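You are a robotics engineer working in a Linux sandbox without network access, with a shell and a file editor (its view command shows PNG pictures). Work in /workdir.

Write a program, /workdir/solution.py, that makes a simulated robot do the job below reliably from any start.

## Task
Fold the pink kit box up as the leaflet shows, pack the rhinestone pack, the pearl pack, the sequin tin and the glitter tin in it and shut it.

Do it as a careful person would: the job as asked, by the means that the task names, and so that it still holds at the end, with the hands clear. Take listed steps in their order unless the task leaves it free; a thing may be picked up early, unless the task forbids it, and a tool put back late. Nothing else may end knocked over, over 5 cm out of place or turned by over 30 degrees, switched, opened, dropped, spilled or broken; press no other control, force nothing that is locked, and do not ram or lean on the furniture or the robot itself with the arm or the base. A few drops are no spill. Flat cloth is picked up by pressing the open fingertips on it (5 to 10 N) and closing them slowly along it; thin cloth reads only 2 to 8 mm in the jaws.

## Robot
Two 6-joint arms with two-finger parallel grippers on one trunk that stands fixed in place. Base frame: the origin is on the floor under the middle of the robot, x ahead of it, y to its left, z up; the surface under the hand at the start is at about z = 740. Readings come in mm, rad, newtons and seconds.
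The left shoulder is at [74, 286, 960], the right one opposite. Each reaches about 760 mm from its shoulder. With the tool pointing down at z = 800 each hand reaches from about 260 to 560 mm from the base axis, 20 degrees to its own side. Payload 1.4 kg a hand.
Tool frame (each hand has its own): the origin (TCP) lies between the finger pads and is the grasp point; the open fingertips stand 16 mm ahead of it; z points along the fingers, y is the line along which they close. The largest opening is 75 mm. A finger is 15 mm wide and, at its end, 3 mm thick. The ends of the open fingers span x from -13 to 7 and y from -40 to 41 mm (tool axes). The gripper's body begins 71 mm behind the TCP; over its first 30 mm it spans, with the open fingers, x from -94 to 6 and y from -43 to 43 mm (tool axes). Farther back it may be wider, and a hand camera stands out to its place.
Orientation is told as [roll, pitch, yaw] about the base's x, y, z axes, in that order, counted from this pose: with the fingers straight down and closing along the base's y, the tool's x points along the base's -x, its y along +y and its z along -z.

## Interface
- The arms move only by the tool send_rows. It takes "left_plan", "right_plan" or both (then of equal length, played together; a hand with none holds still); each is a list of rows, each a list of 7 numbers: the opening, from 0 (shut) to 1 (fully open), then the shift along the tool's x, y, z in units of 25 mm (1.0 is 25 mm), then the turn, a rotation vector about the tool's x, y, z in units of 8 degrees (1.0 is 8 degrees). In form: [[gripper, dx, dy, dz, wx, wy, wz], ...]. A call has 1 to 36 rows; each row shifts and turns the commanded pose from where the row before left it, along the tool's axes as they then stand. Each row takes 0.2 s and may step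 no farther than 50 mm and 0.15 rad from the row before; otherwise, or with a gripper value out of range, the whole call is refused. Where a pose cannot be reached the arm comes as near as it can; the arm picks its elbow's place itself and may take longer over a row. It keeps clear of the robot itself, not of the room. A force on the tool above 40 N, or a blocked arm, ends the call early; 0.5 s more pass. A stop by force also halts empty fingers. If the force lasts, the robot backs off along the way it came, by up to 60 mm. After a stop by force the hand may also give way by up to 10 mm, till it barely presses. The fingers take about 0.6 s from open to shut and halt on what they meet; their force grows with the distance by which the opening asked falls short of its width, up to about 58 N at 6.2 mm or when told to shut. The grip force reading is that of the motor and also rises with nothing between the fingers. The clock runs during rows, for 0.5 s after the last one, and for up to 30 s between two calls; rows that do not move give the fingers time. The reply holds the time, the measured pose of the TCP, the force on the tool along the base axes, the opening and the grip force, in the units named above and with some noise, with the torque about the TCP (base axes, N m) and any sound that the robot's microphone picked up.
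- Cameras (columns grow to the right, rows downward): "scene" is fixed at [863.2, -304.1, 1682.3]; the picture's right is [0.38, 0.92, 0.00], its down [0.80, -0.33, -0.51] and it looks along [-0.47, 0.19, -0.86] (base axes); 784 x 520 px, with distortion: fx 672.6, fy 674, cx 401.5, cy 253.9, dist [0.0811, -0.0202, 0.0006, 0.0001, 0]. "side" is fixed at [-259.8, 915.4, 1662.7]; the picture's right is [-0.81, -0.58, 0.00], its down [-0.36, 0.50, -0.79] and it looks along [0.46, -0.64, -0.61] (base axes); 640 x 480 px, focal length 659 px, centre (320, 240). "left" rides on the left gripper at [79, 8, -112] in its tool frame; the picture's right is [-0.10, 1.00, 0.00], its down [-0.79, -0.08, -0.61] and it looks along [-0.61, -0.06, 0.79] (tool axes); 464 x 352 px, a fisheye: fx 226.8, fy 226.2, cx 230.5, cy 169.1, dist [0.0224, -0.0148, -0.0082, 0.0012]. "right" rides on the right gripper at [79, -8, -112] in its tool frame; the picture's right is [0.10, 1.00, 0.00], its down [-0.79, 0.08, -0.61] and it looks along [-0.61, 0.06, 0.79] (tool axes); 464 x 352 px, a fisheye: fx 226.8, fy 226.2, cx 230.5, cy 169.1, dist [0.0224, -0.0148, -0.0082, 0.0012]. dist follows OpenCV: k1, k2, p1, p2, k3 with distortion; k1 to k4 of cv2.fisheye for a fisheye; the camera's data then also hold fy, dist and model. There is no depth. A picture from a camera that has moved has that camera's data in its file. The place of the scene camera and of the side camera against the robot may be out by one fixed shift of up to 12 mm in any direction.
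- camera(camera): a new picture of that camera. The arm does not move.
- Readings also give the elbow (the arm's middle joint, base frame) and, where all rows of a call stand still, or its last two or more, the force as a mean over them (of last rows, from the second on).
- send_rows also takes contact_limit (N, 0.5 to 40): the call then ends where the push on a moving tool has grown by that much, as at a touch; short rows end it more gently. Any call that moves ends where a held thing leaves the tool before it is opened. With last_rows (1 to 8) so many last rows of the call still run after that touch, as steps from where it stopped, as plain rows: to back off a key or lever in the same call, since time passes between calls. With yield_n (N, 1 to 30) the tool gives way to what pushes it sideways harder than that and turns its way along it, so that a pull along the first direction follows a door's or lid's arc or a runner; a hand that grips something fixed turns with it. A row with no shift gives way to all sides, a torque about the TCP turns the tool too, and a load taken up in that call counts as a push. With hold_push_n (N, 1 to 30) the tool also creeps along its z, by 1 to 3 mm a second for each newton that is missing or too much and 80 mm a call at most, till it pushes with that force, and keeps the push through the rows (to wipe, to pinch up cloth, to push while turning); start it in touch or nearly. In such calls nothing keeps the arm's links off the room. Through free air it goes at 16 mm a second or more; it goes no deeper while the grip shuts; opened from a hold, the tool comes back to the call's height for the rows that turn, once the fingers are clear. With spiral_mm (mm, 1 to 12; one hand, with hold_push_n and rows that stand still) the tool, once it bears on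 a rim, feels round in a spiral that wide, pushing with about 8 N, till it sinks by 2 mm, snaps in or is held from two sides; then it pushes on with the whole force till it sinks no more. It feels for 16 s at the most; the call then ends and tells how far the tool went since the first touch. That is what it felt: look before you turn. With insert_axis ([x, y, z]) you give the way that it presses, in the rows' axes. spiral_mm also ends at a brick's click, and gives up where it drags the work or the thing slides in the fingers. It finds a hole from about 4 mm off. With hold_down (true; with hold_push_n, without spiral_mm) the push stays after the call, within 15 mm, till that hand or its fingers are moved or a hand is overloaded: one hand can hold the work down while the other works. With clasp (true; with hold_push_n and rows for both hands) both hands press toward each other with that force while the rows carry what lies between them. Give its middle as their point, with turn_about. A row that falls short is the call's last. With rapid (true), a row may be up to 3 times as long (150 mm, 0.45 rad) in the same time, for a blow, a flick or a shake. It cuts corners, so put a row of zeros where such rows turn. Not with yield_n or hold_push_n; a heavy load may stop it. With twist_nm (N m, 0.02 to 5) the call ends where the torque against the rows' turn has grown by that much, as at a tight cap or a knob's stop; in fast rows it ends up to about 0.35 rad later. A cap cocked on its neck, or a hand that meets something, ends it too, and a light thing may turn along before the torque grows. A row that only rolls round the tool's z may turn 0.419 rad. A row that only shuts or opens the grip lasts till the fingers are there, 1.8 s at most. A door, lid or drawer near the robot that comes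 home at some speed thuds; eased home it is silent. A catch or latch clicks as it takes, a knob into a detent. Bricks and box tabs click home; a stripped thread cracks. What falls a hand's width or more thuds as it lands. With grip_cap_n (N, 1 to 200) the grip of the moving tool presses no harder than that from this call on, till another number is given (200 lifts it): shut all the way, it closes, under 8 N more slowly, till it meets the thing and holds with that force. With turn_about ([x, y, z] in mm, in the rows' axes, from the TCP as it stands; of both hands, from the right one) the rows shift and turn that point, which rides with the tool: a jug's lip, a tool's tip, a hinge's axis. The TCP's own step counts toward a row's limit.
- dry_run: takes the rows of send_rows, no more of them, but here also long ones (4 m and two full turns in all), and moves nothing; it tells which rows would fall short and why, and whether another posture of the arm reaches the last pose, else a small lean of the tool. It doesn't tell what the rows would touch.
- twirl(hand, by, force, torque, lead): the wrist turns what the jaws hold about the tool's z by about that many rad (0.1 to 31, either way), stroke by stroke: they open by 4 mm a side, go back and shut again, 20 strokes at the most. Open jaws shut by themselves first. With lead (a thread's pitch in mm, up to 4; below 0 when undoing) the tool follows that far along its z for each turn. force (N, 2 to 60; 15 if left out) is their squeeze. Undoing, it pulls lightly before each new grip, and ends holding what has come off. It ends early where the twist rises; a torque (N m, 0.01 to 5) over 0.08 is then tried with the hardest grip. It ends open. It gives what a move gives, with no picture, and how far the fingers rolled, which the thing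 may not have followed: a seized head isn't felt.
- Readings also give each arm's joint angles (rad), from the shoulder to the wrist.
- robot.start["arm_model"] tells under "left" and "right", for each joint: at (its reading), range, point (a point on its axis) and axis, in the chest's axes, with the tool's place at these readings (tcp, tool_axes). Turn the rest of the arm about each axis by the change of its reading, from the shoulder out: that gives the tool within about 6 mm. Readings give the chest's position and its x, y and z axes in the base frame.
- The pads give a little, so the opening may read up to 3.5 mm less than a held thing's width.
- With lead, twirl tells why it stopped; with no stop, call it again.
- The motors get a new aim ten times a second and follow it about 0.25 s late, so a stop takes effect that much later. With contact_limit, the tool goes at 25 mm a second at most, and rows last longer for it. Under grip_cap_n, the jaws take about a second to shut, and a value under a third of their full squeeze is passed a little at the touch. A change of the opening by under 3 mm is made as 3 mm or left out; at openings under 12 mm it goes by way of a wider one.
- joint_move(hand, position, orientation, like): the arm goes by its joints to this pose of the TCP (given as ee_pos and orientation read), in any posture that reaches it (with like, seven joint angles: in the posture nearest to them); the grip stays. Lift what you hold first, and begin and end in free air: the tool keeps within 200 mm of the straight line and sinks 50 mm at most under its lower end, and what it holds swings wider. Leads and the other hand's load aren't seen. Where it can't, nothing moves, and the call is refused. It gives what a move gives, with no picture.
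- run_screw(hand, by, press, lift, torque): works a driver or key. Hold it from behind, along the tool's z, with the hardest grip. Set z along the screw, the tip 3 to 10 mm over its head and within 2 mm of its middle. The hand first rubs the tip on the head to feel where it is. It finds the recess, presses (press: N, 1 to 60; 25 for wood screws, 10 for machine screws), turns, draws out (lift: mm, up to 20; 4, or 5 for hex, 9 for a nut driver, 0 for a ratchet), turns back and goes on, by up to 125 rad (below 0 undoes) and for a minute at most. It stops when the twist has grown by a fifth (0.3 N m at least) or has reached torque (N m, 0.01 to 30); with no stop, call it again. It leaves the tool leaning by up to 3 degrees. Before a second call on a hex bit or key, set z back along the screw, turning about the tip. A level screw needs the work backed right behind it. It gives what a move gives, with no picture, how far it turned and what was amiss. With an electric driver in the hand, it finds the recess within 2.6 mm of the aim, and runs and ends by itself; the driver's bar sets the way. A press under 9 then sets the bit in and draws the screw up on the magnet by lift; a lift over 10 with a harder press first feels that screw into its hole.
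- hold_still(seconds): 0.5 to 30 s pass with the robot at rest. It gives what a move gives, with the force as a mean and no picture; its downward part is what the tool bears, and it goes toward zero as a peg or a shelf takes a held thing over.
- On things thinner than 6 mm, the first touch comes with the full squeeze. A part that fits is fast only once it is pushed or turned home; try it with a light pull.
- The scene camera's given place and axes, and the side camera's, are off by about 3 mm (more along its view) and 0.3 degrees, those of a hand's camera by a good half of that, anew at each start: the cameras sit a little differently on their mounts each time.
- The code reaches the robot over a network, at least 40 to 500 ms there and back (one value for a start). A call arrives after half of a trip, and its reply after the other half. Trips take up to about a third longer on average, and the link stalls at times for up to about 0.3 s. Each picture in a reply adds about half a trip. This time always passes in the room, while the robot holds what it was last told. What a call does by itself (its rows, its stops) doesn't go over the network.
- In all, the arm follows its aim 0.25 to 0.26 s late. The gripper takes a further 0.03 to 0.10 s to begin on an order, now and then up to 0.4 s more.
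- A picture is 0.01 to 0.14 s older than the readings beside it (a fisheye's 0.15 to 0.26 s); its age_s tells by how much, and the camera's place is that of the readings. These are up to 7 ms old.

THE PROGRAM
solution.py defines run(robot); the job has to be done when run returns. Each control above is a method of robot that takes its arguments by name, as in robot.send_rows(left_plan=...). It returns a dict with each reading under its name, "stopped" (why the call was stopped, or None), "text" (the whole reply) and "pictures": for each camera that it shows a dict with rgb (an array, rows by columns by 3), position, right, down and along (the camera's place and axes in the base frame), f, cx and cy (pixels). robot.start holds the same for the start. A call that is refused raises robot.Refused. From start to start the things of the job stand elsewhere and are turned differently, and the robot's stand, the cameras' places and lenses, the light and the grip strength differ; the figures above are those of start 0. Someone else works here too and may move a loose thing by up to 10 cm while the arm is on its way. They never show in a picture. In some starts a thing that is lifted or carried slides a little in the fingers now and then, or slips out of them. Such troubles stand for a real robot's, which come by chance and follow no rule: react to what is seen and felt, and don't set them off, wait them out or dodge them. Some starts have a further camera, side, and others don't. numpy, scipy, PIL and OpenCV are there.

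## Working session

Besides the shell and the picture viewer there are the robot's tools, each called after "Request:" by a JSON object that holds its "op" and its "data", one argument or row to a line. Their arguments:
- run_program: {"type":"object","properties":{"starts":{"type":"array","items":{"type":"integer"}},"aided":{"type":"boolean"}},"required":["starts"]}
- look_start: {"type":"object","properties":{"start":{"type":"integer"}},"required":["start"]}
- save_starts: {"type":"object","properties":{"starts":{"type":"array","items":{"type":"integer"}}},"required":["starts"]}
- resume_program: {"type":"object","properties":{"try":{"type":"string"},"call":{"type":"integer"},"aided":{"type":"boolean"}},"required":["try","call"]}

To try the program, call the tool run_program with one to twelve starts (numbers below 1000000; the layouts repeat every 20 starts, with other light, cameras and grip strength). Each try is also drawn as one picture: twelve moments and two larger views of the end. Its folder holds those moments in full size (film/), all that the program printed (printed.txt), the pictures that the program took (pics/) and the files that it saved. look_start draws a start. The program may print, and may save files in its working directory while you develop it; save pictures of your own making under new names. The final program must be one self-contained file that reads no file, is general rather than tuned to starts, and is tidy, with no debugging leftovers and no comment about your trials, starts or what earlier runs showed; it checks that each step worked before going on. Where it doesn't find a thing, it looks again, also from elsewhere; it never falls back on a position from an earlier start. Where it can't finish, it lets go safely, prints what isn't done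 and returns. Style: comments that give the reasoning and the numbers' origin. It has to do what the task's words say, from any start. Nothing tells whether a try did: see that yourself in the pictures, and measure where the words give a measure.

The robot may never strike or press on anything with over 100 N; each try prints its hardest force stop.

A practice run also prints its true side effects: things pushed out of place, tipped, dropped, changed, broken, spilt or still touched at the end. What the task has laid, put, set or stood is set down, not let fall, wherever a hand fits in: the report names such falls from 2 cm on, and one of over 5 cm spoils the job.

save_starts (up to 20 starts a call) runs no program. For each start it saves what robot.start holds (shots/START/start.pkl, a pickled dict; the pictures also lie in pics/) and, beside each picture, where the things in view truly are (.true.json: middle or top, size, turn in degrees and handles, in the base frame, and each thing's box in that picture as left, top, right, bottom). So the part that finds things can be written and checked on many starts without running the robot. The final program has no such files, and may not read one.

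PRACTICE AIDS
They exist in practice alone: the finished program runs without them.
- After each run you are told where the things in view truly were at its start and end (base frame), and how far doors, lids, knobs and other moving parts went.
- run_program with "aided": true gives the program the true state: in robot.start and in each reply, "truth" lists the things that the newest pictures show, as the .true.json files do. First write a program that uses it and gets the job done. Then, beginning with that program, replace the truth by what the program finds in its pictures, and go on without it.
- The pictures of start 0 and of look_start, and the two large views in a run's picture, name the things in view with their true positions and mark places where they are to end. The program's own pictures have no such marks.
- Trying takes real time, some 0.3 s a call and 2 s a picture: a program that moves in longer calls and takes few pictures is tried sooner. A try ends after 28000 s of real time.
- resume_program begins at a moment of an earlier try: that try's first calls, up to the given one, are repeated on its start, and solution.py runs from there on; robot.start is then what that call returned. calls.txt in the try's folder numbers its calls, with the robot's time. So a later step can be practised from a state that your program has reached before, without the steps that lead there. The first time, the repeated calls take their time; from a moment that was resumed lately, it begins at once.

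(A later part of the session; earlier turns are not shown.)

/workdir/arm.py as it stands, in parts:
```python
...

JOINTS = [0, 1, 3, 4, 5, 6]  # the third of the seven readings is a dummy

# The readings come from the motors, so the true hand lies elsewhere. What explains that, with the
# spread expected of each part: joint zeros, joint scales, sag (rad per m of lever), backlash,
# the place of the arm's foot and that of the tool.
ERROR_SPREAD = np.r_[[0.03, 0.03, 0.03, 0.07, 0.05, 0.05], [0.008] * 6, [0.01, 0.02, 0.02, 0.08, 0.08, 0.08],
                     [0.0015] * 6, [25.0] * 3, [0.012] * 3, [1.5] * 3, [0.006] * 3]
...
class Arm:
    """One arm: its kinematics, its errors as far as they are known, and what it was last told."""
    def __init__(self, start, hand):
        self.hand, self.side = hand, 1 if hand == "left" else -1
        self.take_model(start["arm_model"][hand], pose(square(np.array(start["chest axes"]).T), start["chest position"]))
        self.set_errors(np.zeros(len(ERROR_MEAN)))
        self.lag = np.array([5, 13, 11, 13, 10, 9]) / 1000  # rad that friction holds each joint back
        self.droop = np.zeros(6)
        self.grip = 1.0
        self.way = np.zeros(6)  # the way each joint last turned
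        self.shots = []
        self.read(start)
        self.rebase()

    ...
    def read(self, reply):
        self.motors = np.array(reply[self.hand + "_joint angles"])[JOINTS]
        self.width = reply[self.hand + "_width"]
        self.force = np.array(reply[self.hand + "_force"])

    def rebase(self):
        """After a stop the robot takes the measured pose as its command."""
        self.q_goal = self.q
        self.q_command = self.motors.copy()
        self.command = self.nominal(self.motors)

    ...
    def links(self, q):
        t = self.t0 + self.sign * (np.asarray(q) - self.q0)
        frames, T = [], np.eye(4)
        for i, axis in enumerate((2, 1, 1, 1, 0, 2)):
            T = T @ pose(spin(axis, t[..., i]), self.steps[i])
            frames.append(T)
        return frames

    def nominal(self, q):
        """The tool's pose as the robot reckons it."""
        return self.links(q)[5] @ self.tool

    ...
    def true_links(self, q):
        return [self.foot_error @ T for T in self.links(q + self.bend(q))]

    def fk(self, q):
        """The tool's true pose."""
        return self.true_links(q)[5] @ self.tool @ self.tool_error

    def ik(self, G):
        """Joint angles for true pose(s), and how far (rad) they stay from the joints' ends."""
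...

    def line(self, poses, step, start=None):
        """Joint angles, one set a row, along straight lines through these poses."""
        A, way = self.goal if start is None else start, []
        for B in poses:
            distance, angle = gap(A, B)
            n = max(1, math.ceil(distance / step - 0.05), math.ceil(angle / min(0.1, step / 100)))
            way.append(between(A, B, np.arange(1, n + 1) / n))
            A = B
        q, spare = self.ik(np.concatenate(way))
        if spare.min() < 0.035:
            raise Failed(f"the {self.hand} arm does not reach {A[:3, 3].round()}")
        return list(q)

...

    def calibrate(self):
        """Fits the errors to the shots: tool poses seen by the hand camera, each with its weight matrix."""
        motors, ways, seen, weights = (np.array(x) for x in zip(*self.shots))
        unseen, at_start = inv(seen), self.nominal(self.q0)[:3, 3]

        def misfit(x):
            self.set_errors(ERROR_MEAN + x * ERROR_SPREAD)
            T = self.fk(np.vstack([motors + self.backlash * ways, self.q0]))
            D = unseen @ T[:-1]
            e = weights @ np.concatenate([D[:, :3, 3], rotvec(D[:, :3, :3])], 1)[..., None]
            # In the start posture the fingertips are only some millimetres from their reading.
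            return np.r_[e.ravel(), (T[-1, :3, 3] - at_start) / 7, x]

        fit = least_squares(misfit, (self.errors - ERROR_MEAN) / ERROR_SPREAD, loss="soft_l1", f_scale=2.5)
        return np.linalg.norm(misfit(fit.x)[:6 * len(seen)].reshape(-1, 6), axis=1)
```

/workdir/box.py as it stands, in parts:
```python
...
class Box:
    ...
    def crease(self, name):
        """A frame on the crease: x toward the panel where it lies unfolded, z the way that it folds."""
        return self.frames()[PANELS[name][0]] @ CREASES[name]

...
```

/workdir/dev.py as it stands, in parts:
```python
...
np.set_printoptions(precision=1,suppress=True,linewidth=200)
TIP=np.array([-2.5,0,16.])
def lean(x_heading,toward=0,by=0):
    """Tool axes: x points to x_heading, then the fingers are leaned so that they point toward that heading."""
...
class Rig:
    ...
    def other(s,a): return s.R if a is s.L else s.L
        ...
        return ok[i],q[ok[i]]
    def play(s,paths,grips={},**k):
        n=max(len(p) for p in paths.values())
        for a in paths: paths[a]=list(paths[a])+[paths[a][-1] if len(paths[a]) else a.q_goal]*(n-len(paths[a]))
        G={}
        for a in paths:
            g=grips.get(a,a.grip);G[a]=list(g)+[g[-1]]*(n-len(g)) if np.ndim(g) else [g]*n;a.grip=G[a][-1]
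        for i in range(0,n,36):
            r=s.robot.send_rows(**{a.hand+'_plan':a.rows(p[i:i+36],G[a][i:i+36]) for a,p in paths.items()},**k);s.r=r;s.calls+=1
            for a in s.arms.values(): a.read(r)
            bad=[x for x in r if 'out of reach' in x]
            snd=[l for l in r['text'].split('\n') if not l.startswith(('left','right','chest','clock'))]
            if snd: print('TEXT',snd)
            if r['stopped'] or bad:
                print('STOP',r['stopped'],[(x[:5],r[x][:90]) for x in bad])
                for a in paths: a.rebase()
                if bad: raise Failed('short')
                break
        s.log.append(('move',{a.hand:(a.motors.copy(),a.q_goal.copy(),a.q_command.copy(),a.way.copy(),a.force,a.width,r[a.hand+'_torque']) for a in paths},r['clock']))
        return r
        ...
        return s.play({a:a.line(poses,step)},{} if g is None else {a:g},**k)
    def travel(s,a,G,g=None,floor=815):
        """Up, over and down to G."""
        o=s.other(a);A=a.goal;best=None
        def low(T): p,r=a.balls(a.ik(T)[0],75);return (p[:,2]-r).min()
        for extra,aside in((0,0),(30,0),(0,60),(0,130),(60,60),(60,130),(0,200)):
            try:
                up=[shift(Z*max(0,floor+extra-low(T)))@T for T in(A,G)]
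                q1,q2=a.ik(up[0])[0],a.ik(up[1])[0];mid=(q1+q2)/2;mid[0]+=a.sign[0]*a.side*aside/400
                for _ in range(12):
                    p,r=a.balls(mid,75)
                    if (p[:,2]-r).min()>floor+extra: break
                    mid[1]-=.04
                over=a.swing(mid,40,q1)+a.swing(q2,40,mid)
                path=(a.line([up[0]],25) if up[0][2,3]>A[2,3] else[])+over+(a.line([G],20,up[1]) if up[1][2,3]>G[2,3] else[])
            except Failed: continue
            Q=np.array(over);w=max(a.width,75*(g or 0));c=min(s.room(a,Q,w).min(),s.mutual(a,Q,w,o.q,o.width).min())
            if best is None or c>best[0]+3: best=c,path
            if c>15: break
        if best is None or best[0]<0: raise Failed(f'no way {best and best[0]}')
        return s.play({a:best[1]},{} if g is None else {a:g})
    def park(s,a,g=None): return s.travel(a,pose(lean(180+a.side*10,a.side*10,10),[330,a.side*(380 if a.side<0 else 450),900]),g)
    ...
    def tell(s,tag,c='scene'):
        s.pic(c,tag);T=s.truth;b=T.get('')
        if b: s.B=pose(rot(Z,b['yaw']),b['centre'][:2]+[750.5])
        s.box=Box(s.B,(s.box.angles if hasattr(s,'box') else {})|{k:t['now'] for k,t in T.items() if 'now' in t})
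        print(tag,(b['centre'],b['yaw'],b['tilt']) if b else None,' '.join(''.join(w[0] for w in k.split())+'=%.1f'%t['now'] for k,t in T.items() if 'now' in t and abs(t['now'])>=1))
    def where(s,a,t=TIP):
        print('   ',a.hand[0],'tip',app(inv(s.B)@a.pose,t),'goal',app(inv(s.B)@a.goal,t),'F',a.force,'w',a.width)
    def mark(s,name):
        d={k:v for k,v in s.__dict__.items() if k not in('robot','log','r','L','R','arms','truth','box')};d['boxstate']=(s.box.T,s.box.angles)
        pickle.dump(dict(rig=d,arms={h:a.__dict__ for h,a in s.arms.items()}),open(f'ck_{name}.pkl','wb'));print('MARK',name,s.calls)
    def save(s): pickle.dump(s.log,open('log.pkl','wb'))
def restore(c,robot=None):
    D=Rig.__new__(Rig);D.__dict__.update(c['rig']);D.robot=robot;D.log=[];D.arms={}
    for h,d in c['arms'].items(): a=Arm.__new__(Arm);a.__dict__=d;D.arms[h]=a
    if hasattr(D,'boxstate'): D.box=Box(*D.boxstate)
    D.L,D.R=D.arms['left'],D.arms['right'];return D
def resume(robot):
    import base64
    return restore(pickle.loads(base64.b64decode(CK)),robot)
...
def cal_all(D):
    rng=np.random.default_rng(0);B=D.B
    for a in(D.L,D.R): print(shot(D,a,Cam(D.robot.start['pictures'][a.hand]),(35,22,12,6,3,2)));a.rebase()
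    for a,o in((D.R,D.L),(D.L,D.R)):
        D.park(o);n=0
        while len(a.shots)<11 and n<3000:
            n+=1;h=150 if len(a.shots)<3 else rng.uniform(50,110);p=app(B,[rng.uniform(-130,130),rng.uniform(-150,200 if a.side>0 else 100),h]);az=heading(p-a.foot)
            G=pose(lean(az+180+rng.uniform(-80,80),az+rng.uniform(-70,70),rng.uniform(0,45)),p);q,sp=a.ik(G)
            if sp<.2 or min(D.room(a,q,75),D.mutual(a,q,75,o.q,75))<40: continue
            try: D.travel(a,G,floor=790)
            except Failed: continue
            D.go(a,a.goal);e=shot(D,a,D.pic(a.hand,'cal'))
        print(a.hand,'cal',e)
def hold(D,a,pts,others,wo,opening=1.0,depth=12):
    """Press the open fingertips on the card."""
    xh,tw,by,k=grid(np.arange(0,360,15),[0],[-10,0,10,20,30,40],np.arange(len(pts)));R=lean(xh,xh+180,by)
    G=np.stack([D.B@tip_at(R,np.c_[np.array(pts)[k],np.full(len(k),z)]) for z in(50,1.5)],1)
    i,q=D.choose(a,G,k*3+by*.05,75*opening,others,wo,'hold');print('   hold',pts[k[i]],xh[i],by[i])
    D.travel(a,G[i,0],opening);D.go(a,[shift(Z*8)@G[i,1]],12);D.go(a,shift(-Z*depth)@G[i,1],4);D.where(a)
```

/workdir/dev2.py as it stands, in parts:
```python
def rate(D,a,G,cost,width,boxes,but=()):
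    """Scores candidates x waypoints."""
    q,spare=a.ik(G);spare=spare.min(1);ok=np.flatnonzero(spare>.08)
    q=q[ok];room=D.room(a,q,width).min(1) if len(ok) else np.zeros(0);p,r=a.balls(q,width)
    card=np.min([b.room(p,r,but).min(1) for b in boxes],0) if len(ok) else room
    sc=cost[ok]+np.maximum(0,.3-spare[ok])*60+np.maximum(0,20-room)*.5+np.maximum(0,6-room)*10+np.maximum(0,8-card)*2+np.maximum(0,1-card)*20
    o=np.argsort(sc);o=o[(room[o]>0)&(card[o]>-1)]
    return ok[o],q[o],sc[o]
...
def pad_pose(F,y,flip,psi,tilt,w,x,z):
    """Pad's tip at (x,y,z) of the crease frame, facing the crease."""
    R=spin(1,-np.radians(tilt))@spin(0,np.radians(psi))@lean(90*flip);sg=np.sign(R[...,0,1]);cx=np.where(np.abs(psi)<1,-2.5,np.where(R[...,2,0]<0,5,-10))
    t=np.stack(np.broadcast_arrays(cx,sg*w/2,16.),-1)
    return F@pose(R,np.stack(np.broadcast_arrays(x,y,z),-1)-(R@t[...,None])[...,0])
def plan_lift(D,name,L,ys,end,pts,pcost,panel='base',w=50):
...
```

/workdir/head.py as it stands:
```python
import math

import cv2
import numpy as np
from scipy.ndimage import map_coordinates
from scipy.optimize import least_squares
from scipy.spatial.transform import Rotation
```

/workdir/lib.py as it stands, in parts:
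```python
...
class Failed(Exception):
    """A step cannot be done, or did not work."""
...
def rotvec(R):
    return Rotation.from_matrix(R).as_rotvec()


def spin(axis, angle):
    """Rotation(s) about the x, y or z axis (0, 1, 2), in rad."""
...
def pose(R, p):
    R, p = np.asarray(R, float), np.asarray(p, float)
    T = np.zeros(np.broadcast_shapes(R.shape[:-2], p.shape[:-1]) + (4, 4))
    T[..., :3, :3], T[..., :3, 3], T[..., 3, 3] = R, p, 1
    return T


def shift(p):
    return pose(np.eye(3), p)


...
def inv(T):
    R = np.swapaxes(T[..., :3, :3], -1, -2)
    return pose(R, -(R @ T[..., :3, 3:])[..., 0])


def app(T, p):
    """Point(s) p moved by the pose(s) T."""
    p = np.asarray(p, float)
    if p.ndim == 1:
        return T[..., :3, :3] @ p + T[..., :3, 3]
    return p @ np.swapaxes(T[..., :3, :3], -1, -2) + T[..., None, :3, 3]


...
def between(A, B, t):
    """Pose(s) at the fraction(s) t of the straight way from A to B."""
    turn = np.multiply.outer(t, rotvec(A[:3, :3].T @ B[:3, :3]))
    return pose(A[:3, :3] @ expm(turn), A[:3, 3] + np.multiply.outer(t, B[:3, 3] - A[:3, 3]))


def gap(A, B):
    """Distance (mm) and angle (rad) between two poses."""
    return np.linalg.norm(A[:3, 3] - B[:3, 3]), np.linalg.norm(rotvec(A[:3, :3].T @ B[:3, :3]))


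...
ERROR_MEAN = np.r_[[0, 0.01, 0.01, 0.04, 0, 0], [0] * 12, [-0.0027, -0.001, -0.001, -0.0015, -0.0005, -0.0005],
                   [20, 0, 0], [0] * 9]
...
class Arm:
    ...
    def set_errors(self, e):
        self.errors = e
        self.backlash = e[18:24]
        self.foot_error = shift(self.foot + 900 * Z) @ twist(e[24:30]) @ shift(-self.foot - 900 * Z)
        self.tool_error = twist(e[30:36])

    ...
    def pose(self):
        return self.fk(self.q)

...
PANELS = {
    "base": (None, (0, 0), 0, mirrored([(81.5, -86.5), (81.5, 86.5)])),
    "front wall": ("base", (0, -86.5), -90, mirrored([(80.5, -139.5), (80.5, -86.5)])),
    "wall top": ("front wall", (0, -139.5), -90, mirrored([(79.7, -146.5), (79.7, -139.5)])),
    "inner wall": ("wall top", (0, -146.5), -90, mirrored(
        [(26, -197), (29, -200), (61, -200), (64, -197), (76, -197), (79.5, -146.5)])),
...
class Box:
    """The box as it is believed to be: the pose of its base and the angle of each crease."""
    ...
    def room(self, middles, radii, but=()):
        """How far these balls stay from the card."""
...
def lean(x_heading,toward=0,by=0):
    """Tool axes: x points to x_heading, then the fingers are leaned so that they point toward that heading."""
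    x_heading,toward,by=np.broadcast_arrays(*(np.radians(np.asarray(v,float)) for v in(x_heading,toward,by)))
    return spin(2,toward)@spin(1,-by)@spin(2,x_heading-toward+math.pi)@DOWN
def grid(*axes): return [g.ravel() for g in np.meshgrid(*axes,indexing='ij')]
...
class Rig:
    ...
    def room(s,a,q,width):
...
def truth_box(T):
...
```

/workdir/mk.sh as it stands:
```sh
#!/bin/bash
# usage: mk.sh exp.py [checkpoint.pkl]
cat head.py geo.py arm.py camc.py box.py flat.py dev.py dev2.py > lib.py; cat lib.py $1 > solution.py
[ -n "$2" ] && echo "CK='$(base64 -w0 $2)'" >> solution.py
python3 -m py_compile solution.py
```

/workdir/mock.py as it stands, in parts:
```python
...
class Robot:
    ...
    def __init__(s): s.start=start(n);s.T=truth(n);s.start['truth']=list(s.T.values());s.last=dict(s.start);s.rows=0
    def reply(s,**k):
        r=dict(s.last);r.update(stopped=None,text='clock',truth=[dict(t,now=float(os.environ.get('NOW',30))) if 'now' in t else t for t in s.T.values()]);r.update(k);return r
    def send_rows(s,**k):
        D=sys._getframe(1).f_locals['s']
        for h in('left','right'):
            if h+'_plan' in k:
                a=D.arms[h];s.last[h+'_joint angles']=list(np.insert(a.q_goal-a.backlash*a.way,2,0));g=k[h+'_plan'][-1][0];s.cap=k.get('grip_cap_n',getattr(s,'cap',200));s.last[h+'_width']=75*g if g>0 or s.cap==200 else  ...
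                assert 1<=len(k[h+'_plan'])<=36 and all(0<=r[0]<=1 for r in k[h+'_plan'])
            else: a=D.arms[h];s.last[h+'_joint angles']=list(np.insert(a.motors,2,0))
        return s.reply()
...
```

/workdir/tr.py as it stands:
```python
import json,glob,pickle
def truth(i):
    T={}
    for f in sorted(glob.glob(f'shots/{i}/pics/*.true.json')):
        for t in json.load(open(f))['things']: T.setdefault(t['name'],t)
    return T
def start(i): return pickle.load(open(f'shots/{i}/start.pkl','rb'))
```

```bash
cd /workdir
python3 - <<'EOF'
s=open('arm.py').read()
a=s.index("    def line(self");b=s.index("    def calibrate")
new='''    def line(self, A, B, step):
        """Joint angles, one set a row, along the straight line between two poses."""
        distance, angle = gap(A, B)
        n = max(1, math.ceil(distance / step - 0.05), math.ceil(angle / min(0.1, step / 100)))
        q, spare = self.ik(between(A, B, np.arange(1, n + 1) / n))
        if spare.min() < 0.035:
            raise Failed(f"the {self.hand} arm does not reach {B[:3, 3].round()}")
        return list(q)

    def swing(self, q0, q1, step=40):
        """Joint angles, one set a row, straight in the joints."""
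        distance, angle = gap(self.fk(q0), self.fk(q1))
        n = max(1, math.ceil(1.2 * distance / step), math.ceil(angle / 0.09), math.ceil(np.abs(q1 - q0).max() / 0.1))
        return list(np.linspace(q0, q1, n + 1)[1:])

    def add(self, path, push=None, grip=None):
        """Queues these joint angles. The push (N) and the opening (mm) change evenly on the way."""
        start = np.r_[self.push, self.grip]
        self.push = self.push if push is None else np.asarray(push, float)
        self.grip = self.grip if grip is None else grip
        for q, rest in zip(path, np.linspace(start, np.r_[self.push, self.grip], len(path) + 1)[1:]):
            self.queue.append((q, rest[:3], rest[3]))
        self.q_goal = self.queue[-1][0]
        return self

    def to(self, G=None, step=30, push=None, grip=None, rows=1):
        """Queues a straight move, in rows that change the push by 3 N at most."""
        A = self.goal
        G = A if G is None else G
        rows = max(rows, 0 if push is None else math.ceil(np.linalg.norm(push - self.push) / 3))
        path = self.line(A, G, step)
        if len(path) < rows:
            path = list(self.ik(between(A, G, np.arange(1, rows + 1) / rows))[0])
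        return self.add(path, push, grip)

    def give(self, q, push):
        """How far the soft joints are bent by pushing with this force at the fingertip."""
        frames = self.true_links(q)
        tip = app(frames[5] @ self.tool, self.touch)
        torques = [(np.cross(tip - T[..., :3, 3], push) * T[..., :3, axis]).sum(-1) for T, axis in zip(frames, AXES)]
        return self.sign * np.stack(torques, -1) / 1000 / STIFFNESS

    def rows(self, count):
        """The next rows of the queue. Each joint is told more by what friction, backlash and the push take."""
        rows, steps, self.queue = [], self.queue[:count], self.queue[count:]
        for q, push, grip in steps + steps[-1:] * (count - len(steps)):
            self.way = np.clip(self.way + (q - self.q_sent) / 0.002, -1, 1)
            self.q_sent = q
            self.q_command = np.clip(q + (LAG - self.backlash) * self.way + self.give(q, push) + self.trim,
                                     self.limits[:, 0] + 0.02, self.limits[:, 1] - 0.02)
            T = self.nominal(self.q_command)
            distance, angle = gap(self.command, T)
            T = between(self.command, T, min(1, 49 / max(distance, 1e-6), 0.147 / max(angle, 1e-6)))
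            step, self.command = inv(self.command) @ T, T
            rows.append([float(v) for v in np.r_[np.clip(grip / 75, 0, 1), step[:3, 3] / 25,
                                                 np.degrees(rotvec(step[:3, :3])) / 8]])
        return rows

'''
s=s[:a]+new+s[b:]
s=s.replace('''        self.lag = np.array([5, 13, 11, 13, 10, 9]) / 1000  # rad that friction holds each joint back
        self.droop = np.zeros(6)
        self.grip = 1.0
''','''        self.grip = 75.0
        self.touch = TIP  # where on the tool it pushes
''')
s=s.replace('''        self.q_goal = self.q
        self.q_command''','''        self.q_goal = self.q_sent = self.q
        self.queue, self.push, self.trim = [], np.zeros(3), np.zeros(6)
        self.q_command''')
s=s.replace("(2, 1, 1, 1, 0, 2)","AXES")
s=s.replace('''JOINTS = [0, 1, 3, 4, 5, 6]  # the third of the seven readings is a dummy
''','''JOINTS = [0, 1, 3, 4, 5, 6]  # the third of the seven readings is a dummy
AXES = (2, 1, 1, 1, 0, 2)  # yaw, three pitches, swing, roll
STIFFNESS = np.array([80, 80, 80, 10, 10, 10])  # N m per rad of the joints' servos
LAG = np.array([4, 15, 11, 10, 8, 7]) / 1000  # rad by which friction holds each joint back
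TIP = np.array([-2.5, 0, 16])  # the middle of the fingertips' ends, in tool axes
''')
open('arm.py','w').write(s)
s=open('dev.py').read()
a=s.index("    def play(");b=s.index("    def travel(")
s=s[:a]+'''    def play(s,**k):
        while True:
            arms=[a for a in s.arms.values() if a.queue]
            if not arms: return s.r
            n=min(36,max(len(a.queue) for a in arms))
            r=s.robot.send_rows(**{a.hand+'_plan':a.rows(n) for a in arms},**k);s.r=r;s.calls+=1
            for a in s.arms.values(): a.read(r)
            bad=[x for x in r if 'out of reach' in x]
            snd=[l for l in r['text'].split('\\n') if not l.startswith(('left','right','chest','clock'))]
            if snd: print('TEXT',snd)
            s.log.append(('move',{a.hand:(a.motors.copy(),a.q_sent.copy(),a.q_command.copy(),a.way.copy(),a.force,a.width,r[a.hand+'_torque']) for a in arms},r['clock']))
            if r['stopped'] or bad:
                print('STOP',r['stopped'],[(x[:5],r[x][:90]) for x in bad])
                for a in arms: a.rebase()
                if bad: raise Failed('short')
    def go(s,a,G=None,step=30,push=None,grip=None,rows=1,**k): a.to(G,step,push,grip,rows);return s.play(**k)
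'''+s[b:]
s=s.replace("over=a.swing(mid,40,q1)+a.swing(q2,40,mid)","over=a.swing(q1,mid)+a.swing(mid,q2)")
s=s.replace("path=(a.line([up[0]],25) if up[0][2,3]>A[2,3] else[])+over+(a.line([G],20,up[1]) if up[1][2,3]>G[2,3] else[])","path=(a.line(A,up[0],25) if up[0][2,3]>A[2,3] else[]),over,(a.line(up[1],G,20) if up[1][2,3]>G[2,3] else[])")
s=s.replace("w=max(a.width,75*(g or 0))","w=max(a.width,g or 0)")
s=s.replace("        return s.play({a:best[1]},{} if g is None else {a:g})","""        a.trim=np.zeros(6)
        for part,grip in zip(best[1],(None,g,None)):
            if part: a.add(part,np.zeros(3),grip)
        return s.play()""")
s=s.replace("TIP=np.array([-2.5,0,16.])\n","")
s=s.replace("D.go(a,a.goal);e=shot","D.go(a);e=shot")
s=s[:s.index("def hold(D")]
s=s.replace("a.__dict__=d;D.arms[h]=a","a.__dict__=dict(queue=[],push=np.zeros(3),trim=np.zeros(6),touch=TIP,q_sent=d['q_goal'])|d;D.arms[h]=a;a.grip=a.grip*75 if 'queue' not in d else a.grip")
open('dev.py','w').write(s)
s=open('mock.py').read()
s=s.replace("a.q_goal-a.back","a.q_sent-a.back");open('mock.py','w').write(s)
EOF
cat > e10.py <<'EOF'
def side(D,name,Fp=10,N=24):
    L=53;w=50;s=1 if 'right' in name else -1
    pts=[(-s*u,v) for u in(50,20) for v in(0,-45,45)]
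    a,G,H,(y,flip,psi,tilt)=plan_lift(D,name,L,[0,30,-30,55,-55],110,pts,[0,1,1,1,2,2]);o=D.other(a);F=D.box.crease(name)
    P=lambda x,z:pad_pose(F,y,flip,psi,tilt,w,x,z);f=lambda x,z:F[:3,:3]@[x,0,z]
    t=app(inv(P(0,0)),app(F,[0,y,0]))
    def wh(tag): print('  ',tag,'tip',app(inv(F)@a.pose,t),'F',a.force@F[:3,:3],'holder',app(inv(F)@o.pose,TIP),o.force@F[:3,:3])
    D.travel(o,H[0],0);o.touch=TIP;o.to(shift(Z*6)@H[1],15).to(H[1],4,-3*Z).to(push=-N*Z);D.play();D.where(o)
    D.travel(a,G[0],w);a.touch=t;D.go(a,P(L+4,4),12);wh('over');D.go(a,P(L+4,-1.5),3,f(0,-6));wh('down')
    a.to(P(L-1,-1.5),3,f(-Fp,-5));o.to(push=f(Fp*.5,-N),rows=len(a.queue));D.play();wh('push')
    def arc(th,r,Fr,T):
        c,s=math.cos(math.radians(th)),math.sin(math.radians(th));ff=np.array([-Fr*c-T*s,-Fr*s+T*c])
        a.to(P(r*c,r*s-2),6,f(*ff));o.to(push=f(-ff[0]*.5,-N),rows=len(a.queue)-len(o.queue))
    for ts in([(2,52,Fp,0),(10,52,Fp,1.5)],[(20,52,Fp,2.5)],[(30,52,Fp,2.5),(40,52,Fp*.7,2.5)],[(55,48,3,2.5),(70,42,0,3)],[(90,38,0,3)],[(110,38,0,3)]):
        for x in ts: arc(*x)
        D.play();wh(ts[-1]);D.tell('==',a.hand)
    D.go(a,P(25,36),10,f(0,0));D.tell('free',a.hand)
    D.go(a,shift(Z*50)@a.goal,15);o.to(push=f(0,0)).to(H[0],15);D.play()
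def run(robot):
    D=resume(robot)
    try:
        D.tell('start');side(D,'right side');D.tell('end');D.mark('a')
    finally: D.save()
EOF
./mk.sh e10.py runs/009_start10/ck_cal.pkl; NOW=0 python3 mock.py
```

```text
mock ok
   choose left pushes [ 55   1 -10  -6] hold [-50 -45  90   0   0] clear 36 score 6.1
```

Request:
{"op": "resume_program", "data": {
  "try": "runs/009_start10",
  "call": 63,
  "aided": true
}}

```text
start 10: the program ran to its end; ended at 148 s after 24 calls; force stops 0; side effects: none; picture: runs/018_start10/film.png
truly, at the start (base frame, mm): pink kit box middle [385.0, 65.0, 750.0], turned -1.0 degrees; rhinestone pack middle [365.0, -179.0, 758.0], turned 112.0 degrees; pink kit box inside top [385.0, 67.0, 752.0], turned -1.0 degrees; pearl pack middle [265.0, -118.0, 758.0], turned -83.0 degrees; sequin tin middle [279.0, -210.0, 758.0], turned -78.0 degrees; glitter tin middle [260.0, -299.0, 758.0], turned 15.0 degrees; pink kit box left side middle [277.0, 67.0, 750.0], turned to -0.0 degrees (shut 90.0, open 0.0); pink kit box left front ear middle [275.0, -46.0, 750.0], turned to -0.0 degrees (shut 90.0, open 0.0); pink kit box front wall middle [383.0, -48.0, 750.0], turned to -0.0 degrees (shut 90.0, open 0.0); teal project board middle [385.0, 67.0, 744.0], turned -91.0 degrees; pink kit box wall top middle [383.0, -78.0, 750.0], turned to -0.0 degrees (shut 90.0, open 0.0); pink kit box left back ear middle [278.0, 179.0, 750.0], turned to 0.0 degrees (shut 90.0, open 0.0); pink kit box inner wall middle [382.0, -107.0, 750.0], turned to -0.0 degrees (shut 90.0, open 0.0); pink kit box back wall middle [386.0, 179.0, 750.0], turned to -0.0 degrees (shut 90.0, open 0.0); pink kit box right side middle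 [493.0, 64.0, 750.0], turned to -0.0 degrees (shut 90.0, open 0.0); pink kit box right front ear middle [491.0, -49.0, 750.0], turned to -0.0 degrees (shut 90.0, open 0.0)
truly, at the end (base frame, mm): pink kit box middle [381.0, 69.0, 750.0], turned 2.0 degrees; rhinestone pack middle [365.0, -179.0, 758.0], turned 112.0 degrees; pink kit box inside top [380.0, 71.0, 752.0], turned 2.0 degrees; pearl pack middle [265.0, -118.0, 758.0], turned -83.0 degrees; sequin tin middle [279.0, -210.0, 758.0], turned -78.0 degrees; glitter tin middle [260.0, -299.0, 758.0], turned 15.0 degrees; pink kit box left side middle [272.0, 65.0, 751.0], turned to 0.1 degrees (shut 90.0, open 0.0); teal project board middle [385.0, 67.0, 744.0], turned -91.0 degrees; pink kit box front wall middle [385.0, -44.0, 751.0], turned to 0.0 degrees (shut 90.0, open 0.0); pink kit box right side middle [489.0, 73.0, 751.0], turned to 0.2 degrees (shut 90.0, open 0.0); pink kit box left front ear middle [277.0, -48.0, 751.0], turned to 0.0 degrees (shut 90.0, open 0.0); pink kit box right back ear middle [484.0, 186.0, 751.0], turned to 0.0 degrees (shut 90.0, open 0.0); pink kit box wall top middle [386.0, -74.0, 751.0], turned to -0.0 degrees (shut 90.0, open 0.0); pink kit box inner wall middle [387.0, -103.0, 751.0], turned to -0.0 degrees (shut 90.0, open 0.0); pink kit box back wall middle [376.0, 182.0, 751.0], turned to 0.0 degrees (shut 90.0, open 0.0); pink kit box left back ear middle [268.0, 177.0, 751.0], turned to 0.1 degrees (shut 90.0, open 0.0)
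truly, parts that move: pink kit box left side turns from 90 (shut) to 0 (open) degrees: -0 at the start, -0 to 0.1 on the way, 0.1 at the end; pink kit box left front ear turns from 90 (shut) to 0 (open) degrees: -0 at the start, -0 to -0 on the way, 0 at the end; pink kit box front wall turns from 90 (shut) to 0 (open) degrees: -0 at the start, -0 to -0 on the way, 0 at the end; pink kit box wall top turns from 90 (shut) to 0 (open) degrees: -0 at the start, -0 to -0 on the way, -0 at the end; pink kit box left back ear turns from 90 (shut) to 0 (open) degrees: 0 at the start, 0 to 0.1 on the way, 0.1 at the end; pink kit box inner wall turns from 90 (shut) to 0 (open) degrees: -0 at the start, -0 to -0 on the way, -0 at the end; pink kit box back wall turns from 90 (shut) to 0 (open) degrees: -0 at the start, -0 to -0 on the way, 0 at the end; pink kit box right side turns from 90 (shut) to 0 (open) degrees: -0 at the start, -0 to 7.6 on the way, 0.2 at the end
start ([385.0, 65.0, 750.0], -1.0, 0) 
   choose left pushes [ 55   1 -10  -6] hold [-50 -45  90   0   0] clear 36 score 6.1
    r tip [-58.  -45.2  -3.8] goal [-50.  -45.    1.5] F [-2.  -0.9 24.6] w 0.0
   over tip [56.2 53.2  3.1] F [1.4 0.6 1.7] holder [-138.8  -45.6   -3.6] [-0.4 -0.3 23.7]
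   down tip [54.5 53.5 -3.4] F [-1.1  0.9  7.8] holder [-138.6  -45.1   -3.6] [-1.3 -0.7 23.3]
   push tip [47.5 53.2 -5.1] F [13.6 -2.2  2.7] holder [-135.9  -48.1   -2.2] [-6.   0.1 25.2]
   (10, 52, 10, 1.5) tip [48.3 53.2  0.1] F [ 7.3  1.4 -2.4] holder [-135.9  -48.1   -2.2] [-5.4 -0.6 26.2]
== ([385.0, 65.0, 750.0], -1.0, 0) rs=4.0
   (20, 52, 10, 2.5) tip [46.1 56.3  4. ] F [15.7 -0.7 -3. ] holder [-136.5  -47.6   -2.2] [-5.9 -0.  24.6]
== ([383.0, 67.0, 750.0], 0.0, 0) rs=7.6
   (40, 52, 7.0, 2.5) tip [-19.7  62.3  14.2] F [ 6.9 -3.4 -1.1] holder [-138.5  -46.1   -2.5] [-5.   0.7 24.7]
== ([380.0, 69.0, 750.0], 2.0, 0) 
   (70, 42, 0, 3) tip [-11.   56.3  32.9] F [ 4.4 -0.9 -0.5] holder [-140.   -45.2   -3.5] [-2.9 -0.5 25.9]
== ([380.0, 69.0, 750.0], 2.0, 0) 
   (90, 38, 0, 3) tip [-27.5  57.9  28.6] F [ 3.7 -1.1 -1.4] holder [-139.9  -45.1   -3.5] [-3.2 -0.9 24.6]
== ([380.0, 69.0, 750.0], 2.0, 0) 
   (110, 38, 0, 3) tip [-40.7  58.6  24.4] F [ 3.3 -0.8 -0.9] holder [-139.9  -45.1   -3.5] [-3.   0.4 24.5]
== ([380.0, 69.0, 750.0], 2.0, 0) 
free ([380.0, 69.0, 750.0], 2.0, 0) 
end ([381.0, 69.0, 750.0], 2.0, 0) 
MARK a 87
```

```bash
cd /workdir
cat >> dev2.py <<'EOF'
def pinch_pose(F,y,flip,psi,tilt,w,x,z=1.5):
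    """The inner pad's tip at (x,y,z) of the crease frame, the other finger outward."""
    R=spin(1,-np.radians(tilt))@spin(0,np.radians(psi))@lean(90*flip);sg=np.sign(lean(90*flip)[...,0,1]);cx=np.where(np.abs(psi)<1,-2.5,np.where(psi*flip<0,5,-10))
    t=np.stack(np.broadcast_arrays(cx,-sg*w/2,16.),-1)
    return F@pose(R,np.stack(np.broadcast_arrays(x,y,z),-1)-(R@t[...,None])[...,0])
EOF
./mk.sh e10.py; cat > a9.py <<'EOF'
from lib import *
from tr import *
class Rb: pass
print('check corner',[ (f,p,np.argmin([app(pinch_pose(np.eye(4),0,f,p,0,0,0),[x,0,16])[2] for x in(5,-10)]),app(pinch_pose(np.eye(4),0,f,p,0,0,0),[5,0,16])[2].round(1)) for f in(1,-1) for p in(20,-20)])
for n in range(20):
    r=Rb();r.start=start(n);D=Rig(r);D.B=D.B0=truth_box(truth(n).values());D.box=Box(D.B);out=[]
    for a in(D.L,D.R): a.set_errors(ERROR_MEAN)
    for name,ys in(('left side',[-60,-30,0,30,60]),('right side',[-60,-30,0,30,60]),('inner wall',[-45,0,45]),('left lid wing',[-45,-20,0,20,45]),('right lid wing',[-45,-20,0,20,45]),('lid flap',[-40,0,40])):
        F=D.box.crease(name);res=[]
        for psis in([0],[-20,20]):
            best=(-9,'-')
            for a in(D.L,D.R):
                y,flip,psi=grid(ys,[1,-1],psis);tl=np.arange(-2,50,4);G=np.stack([pinch_pose(F,y,flip,psi,t,70,-18) for t in tl],1)
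                q,sp=a.ik(G);qc=q+a.give(q,-22*Z);sp2=np.minimum(qc-a.limits[:,0],a.limits[:,1]-qc).min(-1)
                ok=np.logical_and.accumulate((sp>.05)&(sp2>.03)&(D.room(a,q,70)>3),1).sum(1).max()
                if ok and tl[ok-1]>best[0]: best=tl[ok-1],a.hand[0]
            res.append('%2d%s'%best)
        out.append('/'.join(res))
    print('%2d'%n,D.B[:2,3].astype(int),'  '.join(out))
EOF
python3 a9.py
```

```text
check corner [(1, 20, np.int64(1), np.float64(6.6)), (1, -20, np.int64(0), np.float64(1.5)), (-1, 20, np.int64(0), np.float64(1.5)), (-1, -20, np.int64(1), np.float64(6.6))]
 0 [410 119] 46l/46l  46l/46l  46l/46l  46l/46l  46l/46l  46l/46l
 1 [434 218] 42l/46l  46l/46l  46l/46l  42l/46l  46l/46l  46l/46l
 2 [435  95] 42l/46l  46l/46l  46l/46l  42l/46l  46l/46l  46l/46l
 3 [329 206] 46l/46l  46l/46l  46l/46l  46l/46l  46l/46l  46l/46l
 4 [312 225] 46l/46l  46l/46l  46l/46l  -9-/-9-  26l/46l  -9-/-9-
 5 [430 196] 46l/46l  46l/46l  46l/46l  42l/46l  46l/46l  46l/46l
 6 [440 167] 42l/46l  46l/46l  46l/46l  42l/46l  46l/46l  46l/46l
 7 [339  39] 46l/46l  46l/46l  46l/46l  46l/46l  46l/46l  46l/46l
 8 [379 113] 46l/46l  46l/46l  46l/46l  46l/46l  46l/46l  46l/46l
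 9 [380 204] 46l/46l  46l/46l  46l/46l  46l/46l  46l/46l  46l/46l
10 [385  65] 46l/46l  46l/46l  46l/46l  46l/46l  46l/46l  46l/46l
11 [324 164] -9-/-9-  46l/46l  46l/46l  46l/46l  46l/46l  46l/46l
12 [326  94] -9-/-9-  46l/46l  46l/46l  46l/46l  46l/46l  46l/46l
13 [482  85] 34l/42l  46l/46l  26r/46l  34l/38l  46l/46l  46l/46l
14 [322 184] -9-/-9-  46l/46l  46l/46l  -9-/-9-  46l/46l  46l/46l
15 [384 194] 46l/46l  46l/46l  46l/46l  46l/46l  46l/46l  46l/46l
16 [446 139] 42l/46l  46l/46l  46l/46l  42l/46l  46l/46l  46l/46l
17 [430  88] 42l/46l  46l/46l  46l/46l  42l/46l  46l/46l  46l/46l
18 [393 225] 46l/46l  46l/46l  46l/46l  46l/46l  46l/46l  46l/46l
19 [422 193] 46l/46l  46l/46l  46l/46l  46l/46l  46l/46l  46l/46l
```

```bash
cd /workdir && cat >> dev2.py <<'EOF'
def plan_pinch(D,name,L,ys):
    F=D.box.crease(name);best=None
    y,flip,psi,top=grid(ys,[1,-1],[0,-12,12],[40,32,24])
    G=np.stack([pinch_pose(F,y,flip,psi,t+0*top,w,x,z) for t,w,x,z in((-2,75,L-71,1.5),(top,62,-12,3),(top,75,-12,3),(0,75,-15,60))],1)
    for a in(D.L,D.R):
        q=a.ik(G)[0][:,:3];qc=q+a.give(q,-22*Z);sp=np.minimum(qc-a.limits[:,0],a.limits[:,1]-qc).min((1,2))
        i,q,sc=rate(D,a,G,abs(psi)*.5+abs(y-ys[0])*.02+(40-top)*.5+np.maximum(0,.06-sp)*300,75,[D.box],but=[name,PANELS[name][0]])
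        if len(i) and(best is None or sc[0]<best[0]): best=sc[0],a,y[i[0]],flip[i[0]],psi[i[0]],top[i[0]]
    if best is None: raise Failed('no pinch '+name)
    print('   choose',name,best[1].hand,best[2:],round(best[0],1));return best[1:]
def raise_flap(D,name,L,ys,overs=(110,),N=22):
    a,y,flip,psi,top=plan_pinch(D,name,L,ys);D.park(D.other(a));F=D.box.crease(name)
    P=lambda *x:pinch_pose(F,y,flip,psi,*x);inner=lambda w:app(inv(P(0,w,0,0)),app(F,[0,y,0]))
    def wh(tag):
        T=inv(F)@a.pose;i=app(T,inner(a.width));o=app(T,inner(-a.width))
        print('  ',tag,'in',i[::2],'out',o[::2],'F',a.force@F[:3,:3],'w',a.width,'g',D.r[a.hand+'_grasp_force'],end=' ');D.tell('',a.hand);return i[0]
    D.travel(a,P(0,75,L-71,40),75);fails=0
    while D.box.angles[name]<48 and fails<3:
        th=D.box.angles[name];F=D.box.crease(name);ex=L*math.cos(math.radians(th))+1.5*math.sin(math.radians(th));d=min(26,71-ex);t=-2.3 if th<5 else 2
        a.touch=TIP if th<5 else inner(75)
        a.to(P(t,75,-d,8),12,grip=75).to(P(t,75,-d),3,-3*Z).to(push=-N*Z);D.play();wh('pressed')
        w=d+ex-5;D.go(a,P(t,w+1.5,-d+1.5),3,grip=w,rows=3);x=wh('pinched')
        while t<top:
            if D.r[a.hand+'_grasp_force']<9: w=min(w,a.width-.5)-3;x+=1
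            t=min(top,t+8);a.touch=inner(w);D.go(a,P(t,w+1,x,1.5+3*math.sin(math.radians(t))),30,grip=w,rows=2);x=wh(round(t))
            if D.box.angles[name]<t-4: fails+=1;break
        a.to(P(t,75,x),20,grip=75,rows=2).to(P(2,75,min(x,-8),8),15,0*Z);D.play();wh('open')
    if fails==3: return
    F=D.box.crease(name);a.touch=inner(75)
    a.to(P(2,75,-12,8),12).to(P(2,75,-12),3,-3*Z).to(push=-N*Z);D.play()
    for w in(35,25,14): a.touch=inner(w);D.go(a,P(2,w,-12),4,grip=w);wh(w)
    C=lambda t:F@pose(spin(1,-math.radians(t-90)),np.zeros(3))@inv(F)@P(0,0,0,10)
    a.touch=TIP;a.to(P(0,14,-9,10),4,0*Z).to(C(90),4,grip=1,rows=3);D.play();wh('clamped')
    for t in overs:
        D.go(a,C(t),10,-4*Z,grip=1);wh(t);a.to(C(90),10,0*Z).to(grip=40,rows=2);D.play();wh('rest')
    D.go(a,shift(Z*55)@a.goal,15)
EOF
cat > e10.py <<'EOF'
def run(robot):
    D=resume(robot)
    try:
        D.tell('start');raise_flap(D,'right side',53,[0,30,-30,55,-55],(100,108));D.tell('end');D.mark('a')
    finally: D.save()
EOF
python3 - <<'EOF'
s=open('mock.py').read()
s=s.replace("now=float(os.environ.get('NOW',30))","now=s.now(t['name'])").replace("    def reply(","""    def now(s,name):
        f=sys._getframe()
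        while f and 'name' not in f.f_locals or f and f.f_code.co_filename.endswith('mock.py'): f=f.f_back
        k=name.replace('pink kit box ','');s.ang=getattr(s,'ang',{})
        if f and f.f_locals['name']==k: s.ang[k]=min(90,s.ang.get(k,0)+5.)
        return s.ang.get(k,0)
    def reply(""")
open('mock.py','w').write(s)
EOF
./mk.sh e10.py runs/009_start10/ck_cal.pkl; python3 mock.py
```

```text
mock ok
   choose right side left (np.int64(0), np.int64(1), np.int64(0), np.int64(40)) 1.2
```

Request:
{"op": "resume_program", "data": {
  "try": "runs/009_start10",
  "call": 63,
  "aided": true
}}

```text
start 10: the program ran to its end; ended at 216 s after 116 calls; force stops 0; side effects: none; picture: runs/019_start10/film.png
truly, at the start (base frame, mm): pink kit box middle [385.0, 65.0, 750.0], turned -1.0 degrees; rhinestone pack middle [365.0, -179.0, 758.0], turned 112.0 degrees; pink kit box inside top [385.0, 67.0, 752.0], turned -1.0 degrees; pearl pack middle [265.0, -118.0, 758.0], turned -83.0 degrees; sequin tin middle [279.0, -210.0, 758.0], turned -78.0 degrees; glitter tin middle [260.0, -299.0, 758.0], turned 15.0 degrees; pink kit box left side middle [277.0, 67.0, 750.0], turned to -0.0 degrees (shut 90.0, open 0.0); pink kit box left front ear middle [275.0, -46.0, 750.0], turned to -0.0 degrees (shut 90.0, open 0.0); pink kit box front wall middle [383.0, -48.0, 750.0], turned to -0.0 degrees (shut 90.0, open 0.0); teal project board middle [385.0, 67.0, 744.0], turned -91.0 degrees; pink kit box wall top middle [383.0, -78.0, 750.0], turned to -0.0 degrees (shut 90.0, open 0.0); pink kit box left back ear middle [278.0, 179.0, 750.0], turned to 0.0 degrees (shut 90.0, open 0.0); pink kit box inner wall middle [382.0, -107.0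, 750.0], turned to -0.0 degrees (shut 90.0, open 0.0); pink kit box back wall middle [386.0, 179.0, 750.0], turned to -0.0 degrees (shut 90.0, open 0.0); pink kit box right side middle [493.0, 64.0, 750.0], turned to -0.0 degrees (shut 90.0, open 0.0); pink kit box right front ear middle [491.0, -49.0, 750.0], turned to -0.0 degrees (shut 90.0, open 0.0)
truly, at the end (base frame, mm): pink kit box middle [335.0, 64.0, 750.0], turned -2.0 degrees; rhinestone pack middle [365.0, -179.0, 758.0], turned 112.0 degrees; pink kit box inside top [335.0, 65.0, 752.0], turned -2.0 degrees; pearl pack middle [222.0, -118.0, 758.0], turned -89.0 degrees; sequin tin middle [279.0, -210.0, 758.0], turned -78.0 degrees; glitter tin middle [260.0, -299.0, 758.0], turned 15.0 degrees; pink kit box right side middle [432.0, 60.0, 772.0], turned to 55.1 degrees (shut 90.0, open 0.0); teal project board middle [385.0, 67.0, 744.0], turned -91.0 degrees; pink kit box right back ear middle [436.0, 173.0, 772.0], turned to 0.0 degrees (shut 90.0, open 0.0); pink kit box right front ear middle [427.0, -52.0, 772.0], turned to 0.0 degrees (shut 90.0, open 0.0); pink kit box back wall middle [339.0, 177.0, 750.0], turned to 0.0 degrees (shut 90.0, open 0.0); pink kit box front wall middle [331.0, -49.0, 750.0], turned to -0.0 degrees (shut 90.0, open 0.0); pink kit box wall top middle [330.0, -79.0, 751.0], turned to 0.2 degrees (shut 90.0, open 0.0); pink kit box inner wall middle [328.0, -109.0, 751.0], turned to 0.2 degrees (shut 90.0, open 0.0); pink kit box left side middle [227.0, 68.0, 751.0], turned to 0.7 degrees (shut 90.0, open 0.0); pink kit box right lid wing middle [441.0, 285.0, 751.0], turned to 0.0 degrees (shut 90.0, open 0.0)
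truly, parts that move: pink kit box left side turns from 90 (shut) to 0 (open) degrees: -0 at the start, -0 to 0.9 on the way, 0.7 at the end; pink kit box left front ear turns from 90 (shut) to 0 (open) degrees: -0 at the start, -0 to 0.1 on the way, 0.1 at the end; pink kit box front wall turns from 90 (shut) to 0 (open) degrees: -0 at the start, -0 to 0.5 on the way, -0 at the end; pink kit box wall top turns from 90 (shut) to 0 (open) degrees: -0 at the start, -0 to 0.3 on the way, 0.2 at the end; pink kit box left back ear turns from 90 (shut) to 0 (open) degrees: 0 at the start, 0 to 0.2 on the way, 0.2 at the end; pink kit box inner wall turns from 90 (shut) to 0 (open) degrees: -0 at the start, -0 to 0.2 on the way, 0.2 at the end; pink kit box back wall turns from 90 (shut) to 0 (open) degrees: -0 at the start, -0.1 to 0.2 on the way, 0 at the end; pink kit box right side turns from 90 (shut) to 0 (open) degrees: -0 at the start, -0 to 101.2 on the way, 55.1 at the end
 63.0, 750.0], -2.0, 0) rs=39.8
TEXT ['stops so far: 1']
   open in [-18.4   0.6] out [56.4  0.9] F [-5.8  3.7  1.1] w 74.8 g 0.0  ([358.0, 63.0, 750.0], -2.0, 0) rs=39.8
TEXT ['stops so far: 1']
   pressed in [-25.2  -4.6] out [49.4 -1.9] F [ 3.4 -0.2 26.4] w 74.6 g 0.1  ([357.0, 63.0, 750.0], -2.0, 0) rs=39.7
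TEXT ['stops so far: 1']
   pinched in [-24.   -4.3] out [39.1 -2.2] F [ 5.4 -1.4 21.7] w 63.1 g 1.2  ([357.0, 63.0, 750.0], -2.0, 0) rs=40.8
TEXT ['stops so far: 1']
   10 in [-26.1  -4.1] out [32.8  5.2] F [ 4.  -1.7 22.8] w 59.6 g 0.2  ([357.0, 63.0, 750.0], -2.0, 0) rs=52.8
TEXT ['stops so far: 1']
   18 in [-27.1  -4. ] out [26.6 12.4] F [ 3.4 -0.7 19.6] w 56.1 g 0.1  ([357.0, 63.0, 750.0], -2.0, 0) rs=64.7
TEXT ['stops so far: 1']
   26 in [-28.5  -4.3] out [18.3 17.2] F [ 4.2 -1.  19.2] w 51.5 g 0.1  ([357.0, 63.0, 750.0], -2.0, 0) rs=76.0
TEXT ['stops so far: 1']
   34 in [-29.   -4.2] out [11.  21.1] F [ 5.7 -0.6 17.8] w 47.3 g 0.1  ([357.0, 63.0, 750.0], -2.0, 0) rs=86.9
TEXT ['stops so far: 1']
   40 in [-29.   -4.2] out [ 4.2 21.8] F [ 8.4 -1.2 17.6] w 42.2 g 0.1  ([357.0, 63.0, 750.0], -2.0, 0) rs=97.0
TEXT ['stops so far: 1']
   open in [-33.5   1.4] out [41.3  2. ] F [-3.   2.2  1.3] w 74.8 g 0.2  ([356.0, 63.0, 750.0], -2.0, 0) rs=49.2
TEXT ['stops so far: 1']
TEXT ['stops so far: 1']
   35 in [-27.8  -3.5] out [ 6.9 -4.8] F [ 3.  -1.6 23.4] w 34.8 g 1.2  ([358.0, 63.0, 750.0], -2.0, 0) rs=81.1
TEXT ['stops so far: 1']
   25 in [-28.6  -4.3] out [ 0.7 -5.1] F [ 4.9  0.4 22.1] w 29.3 g 20.4  ([358.0, 63.0, 750.0], -2.0, 0) rs=90.9
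TEXT ['stops so far: 1']
   14 in [-29.5  -5.1] out [-1.3 -5.5] F [ 6.4 -1.8 23.1] w 28.2 g 45.3  ([358.0, 63.0, 750.0], -2.0, 0) rs=94.4
TEXT ['stops so far: 1']
   clamped in [-13.6   0.7] out [-11.4   0.5] F [-3.7  3.6  1.6] w 2.2 g 50.6  ([343.0, 64.0, 751.0], -2.0, 0) rs=86.4
TEXT ['stops so far: 1']
   100 in [-13.4   0.5] out [-11.2   0.8] F [ 5.5 -4.2  4.5] w 2.2 g 50.7  ([343.0, 64.0, 750.0], -2.0, 0) rs=96.1
TEXT ['stops so far: 1']
   rest in [-30.4   0.9] out [ 9.9 -1. ] F [-3.1  1.8  1.3] w 40.3 g 0.5  ([340.0, 63.0, 751.0], -2.0, 0) rs=57.2
TEXT ['stops so far: 1']
   108 in [-19.7   0.7] out [-16.7   1.5] F [ 2.1 -1.   5.5] w 3.1 g 10.5  ([338.0, 63.0, 750.0], -2.0, 0) rs=101.2
TEXT ['stops so far: 1']
   rest in [-30.8   0.9] out [ 8.9 -1.2] F [-3.9  2.5  1.1] w 39.8 g 0.0  ([337.0, 63.0, 750.0], -2.0, 0) rs=55.1
TEXT ['stops so far: 1']
end ([335.0, 64.0, 750.0], -2.0, 0) rs=55.1
MARK a 179
```

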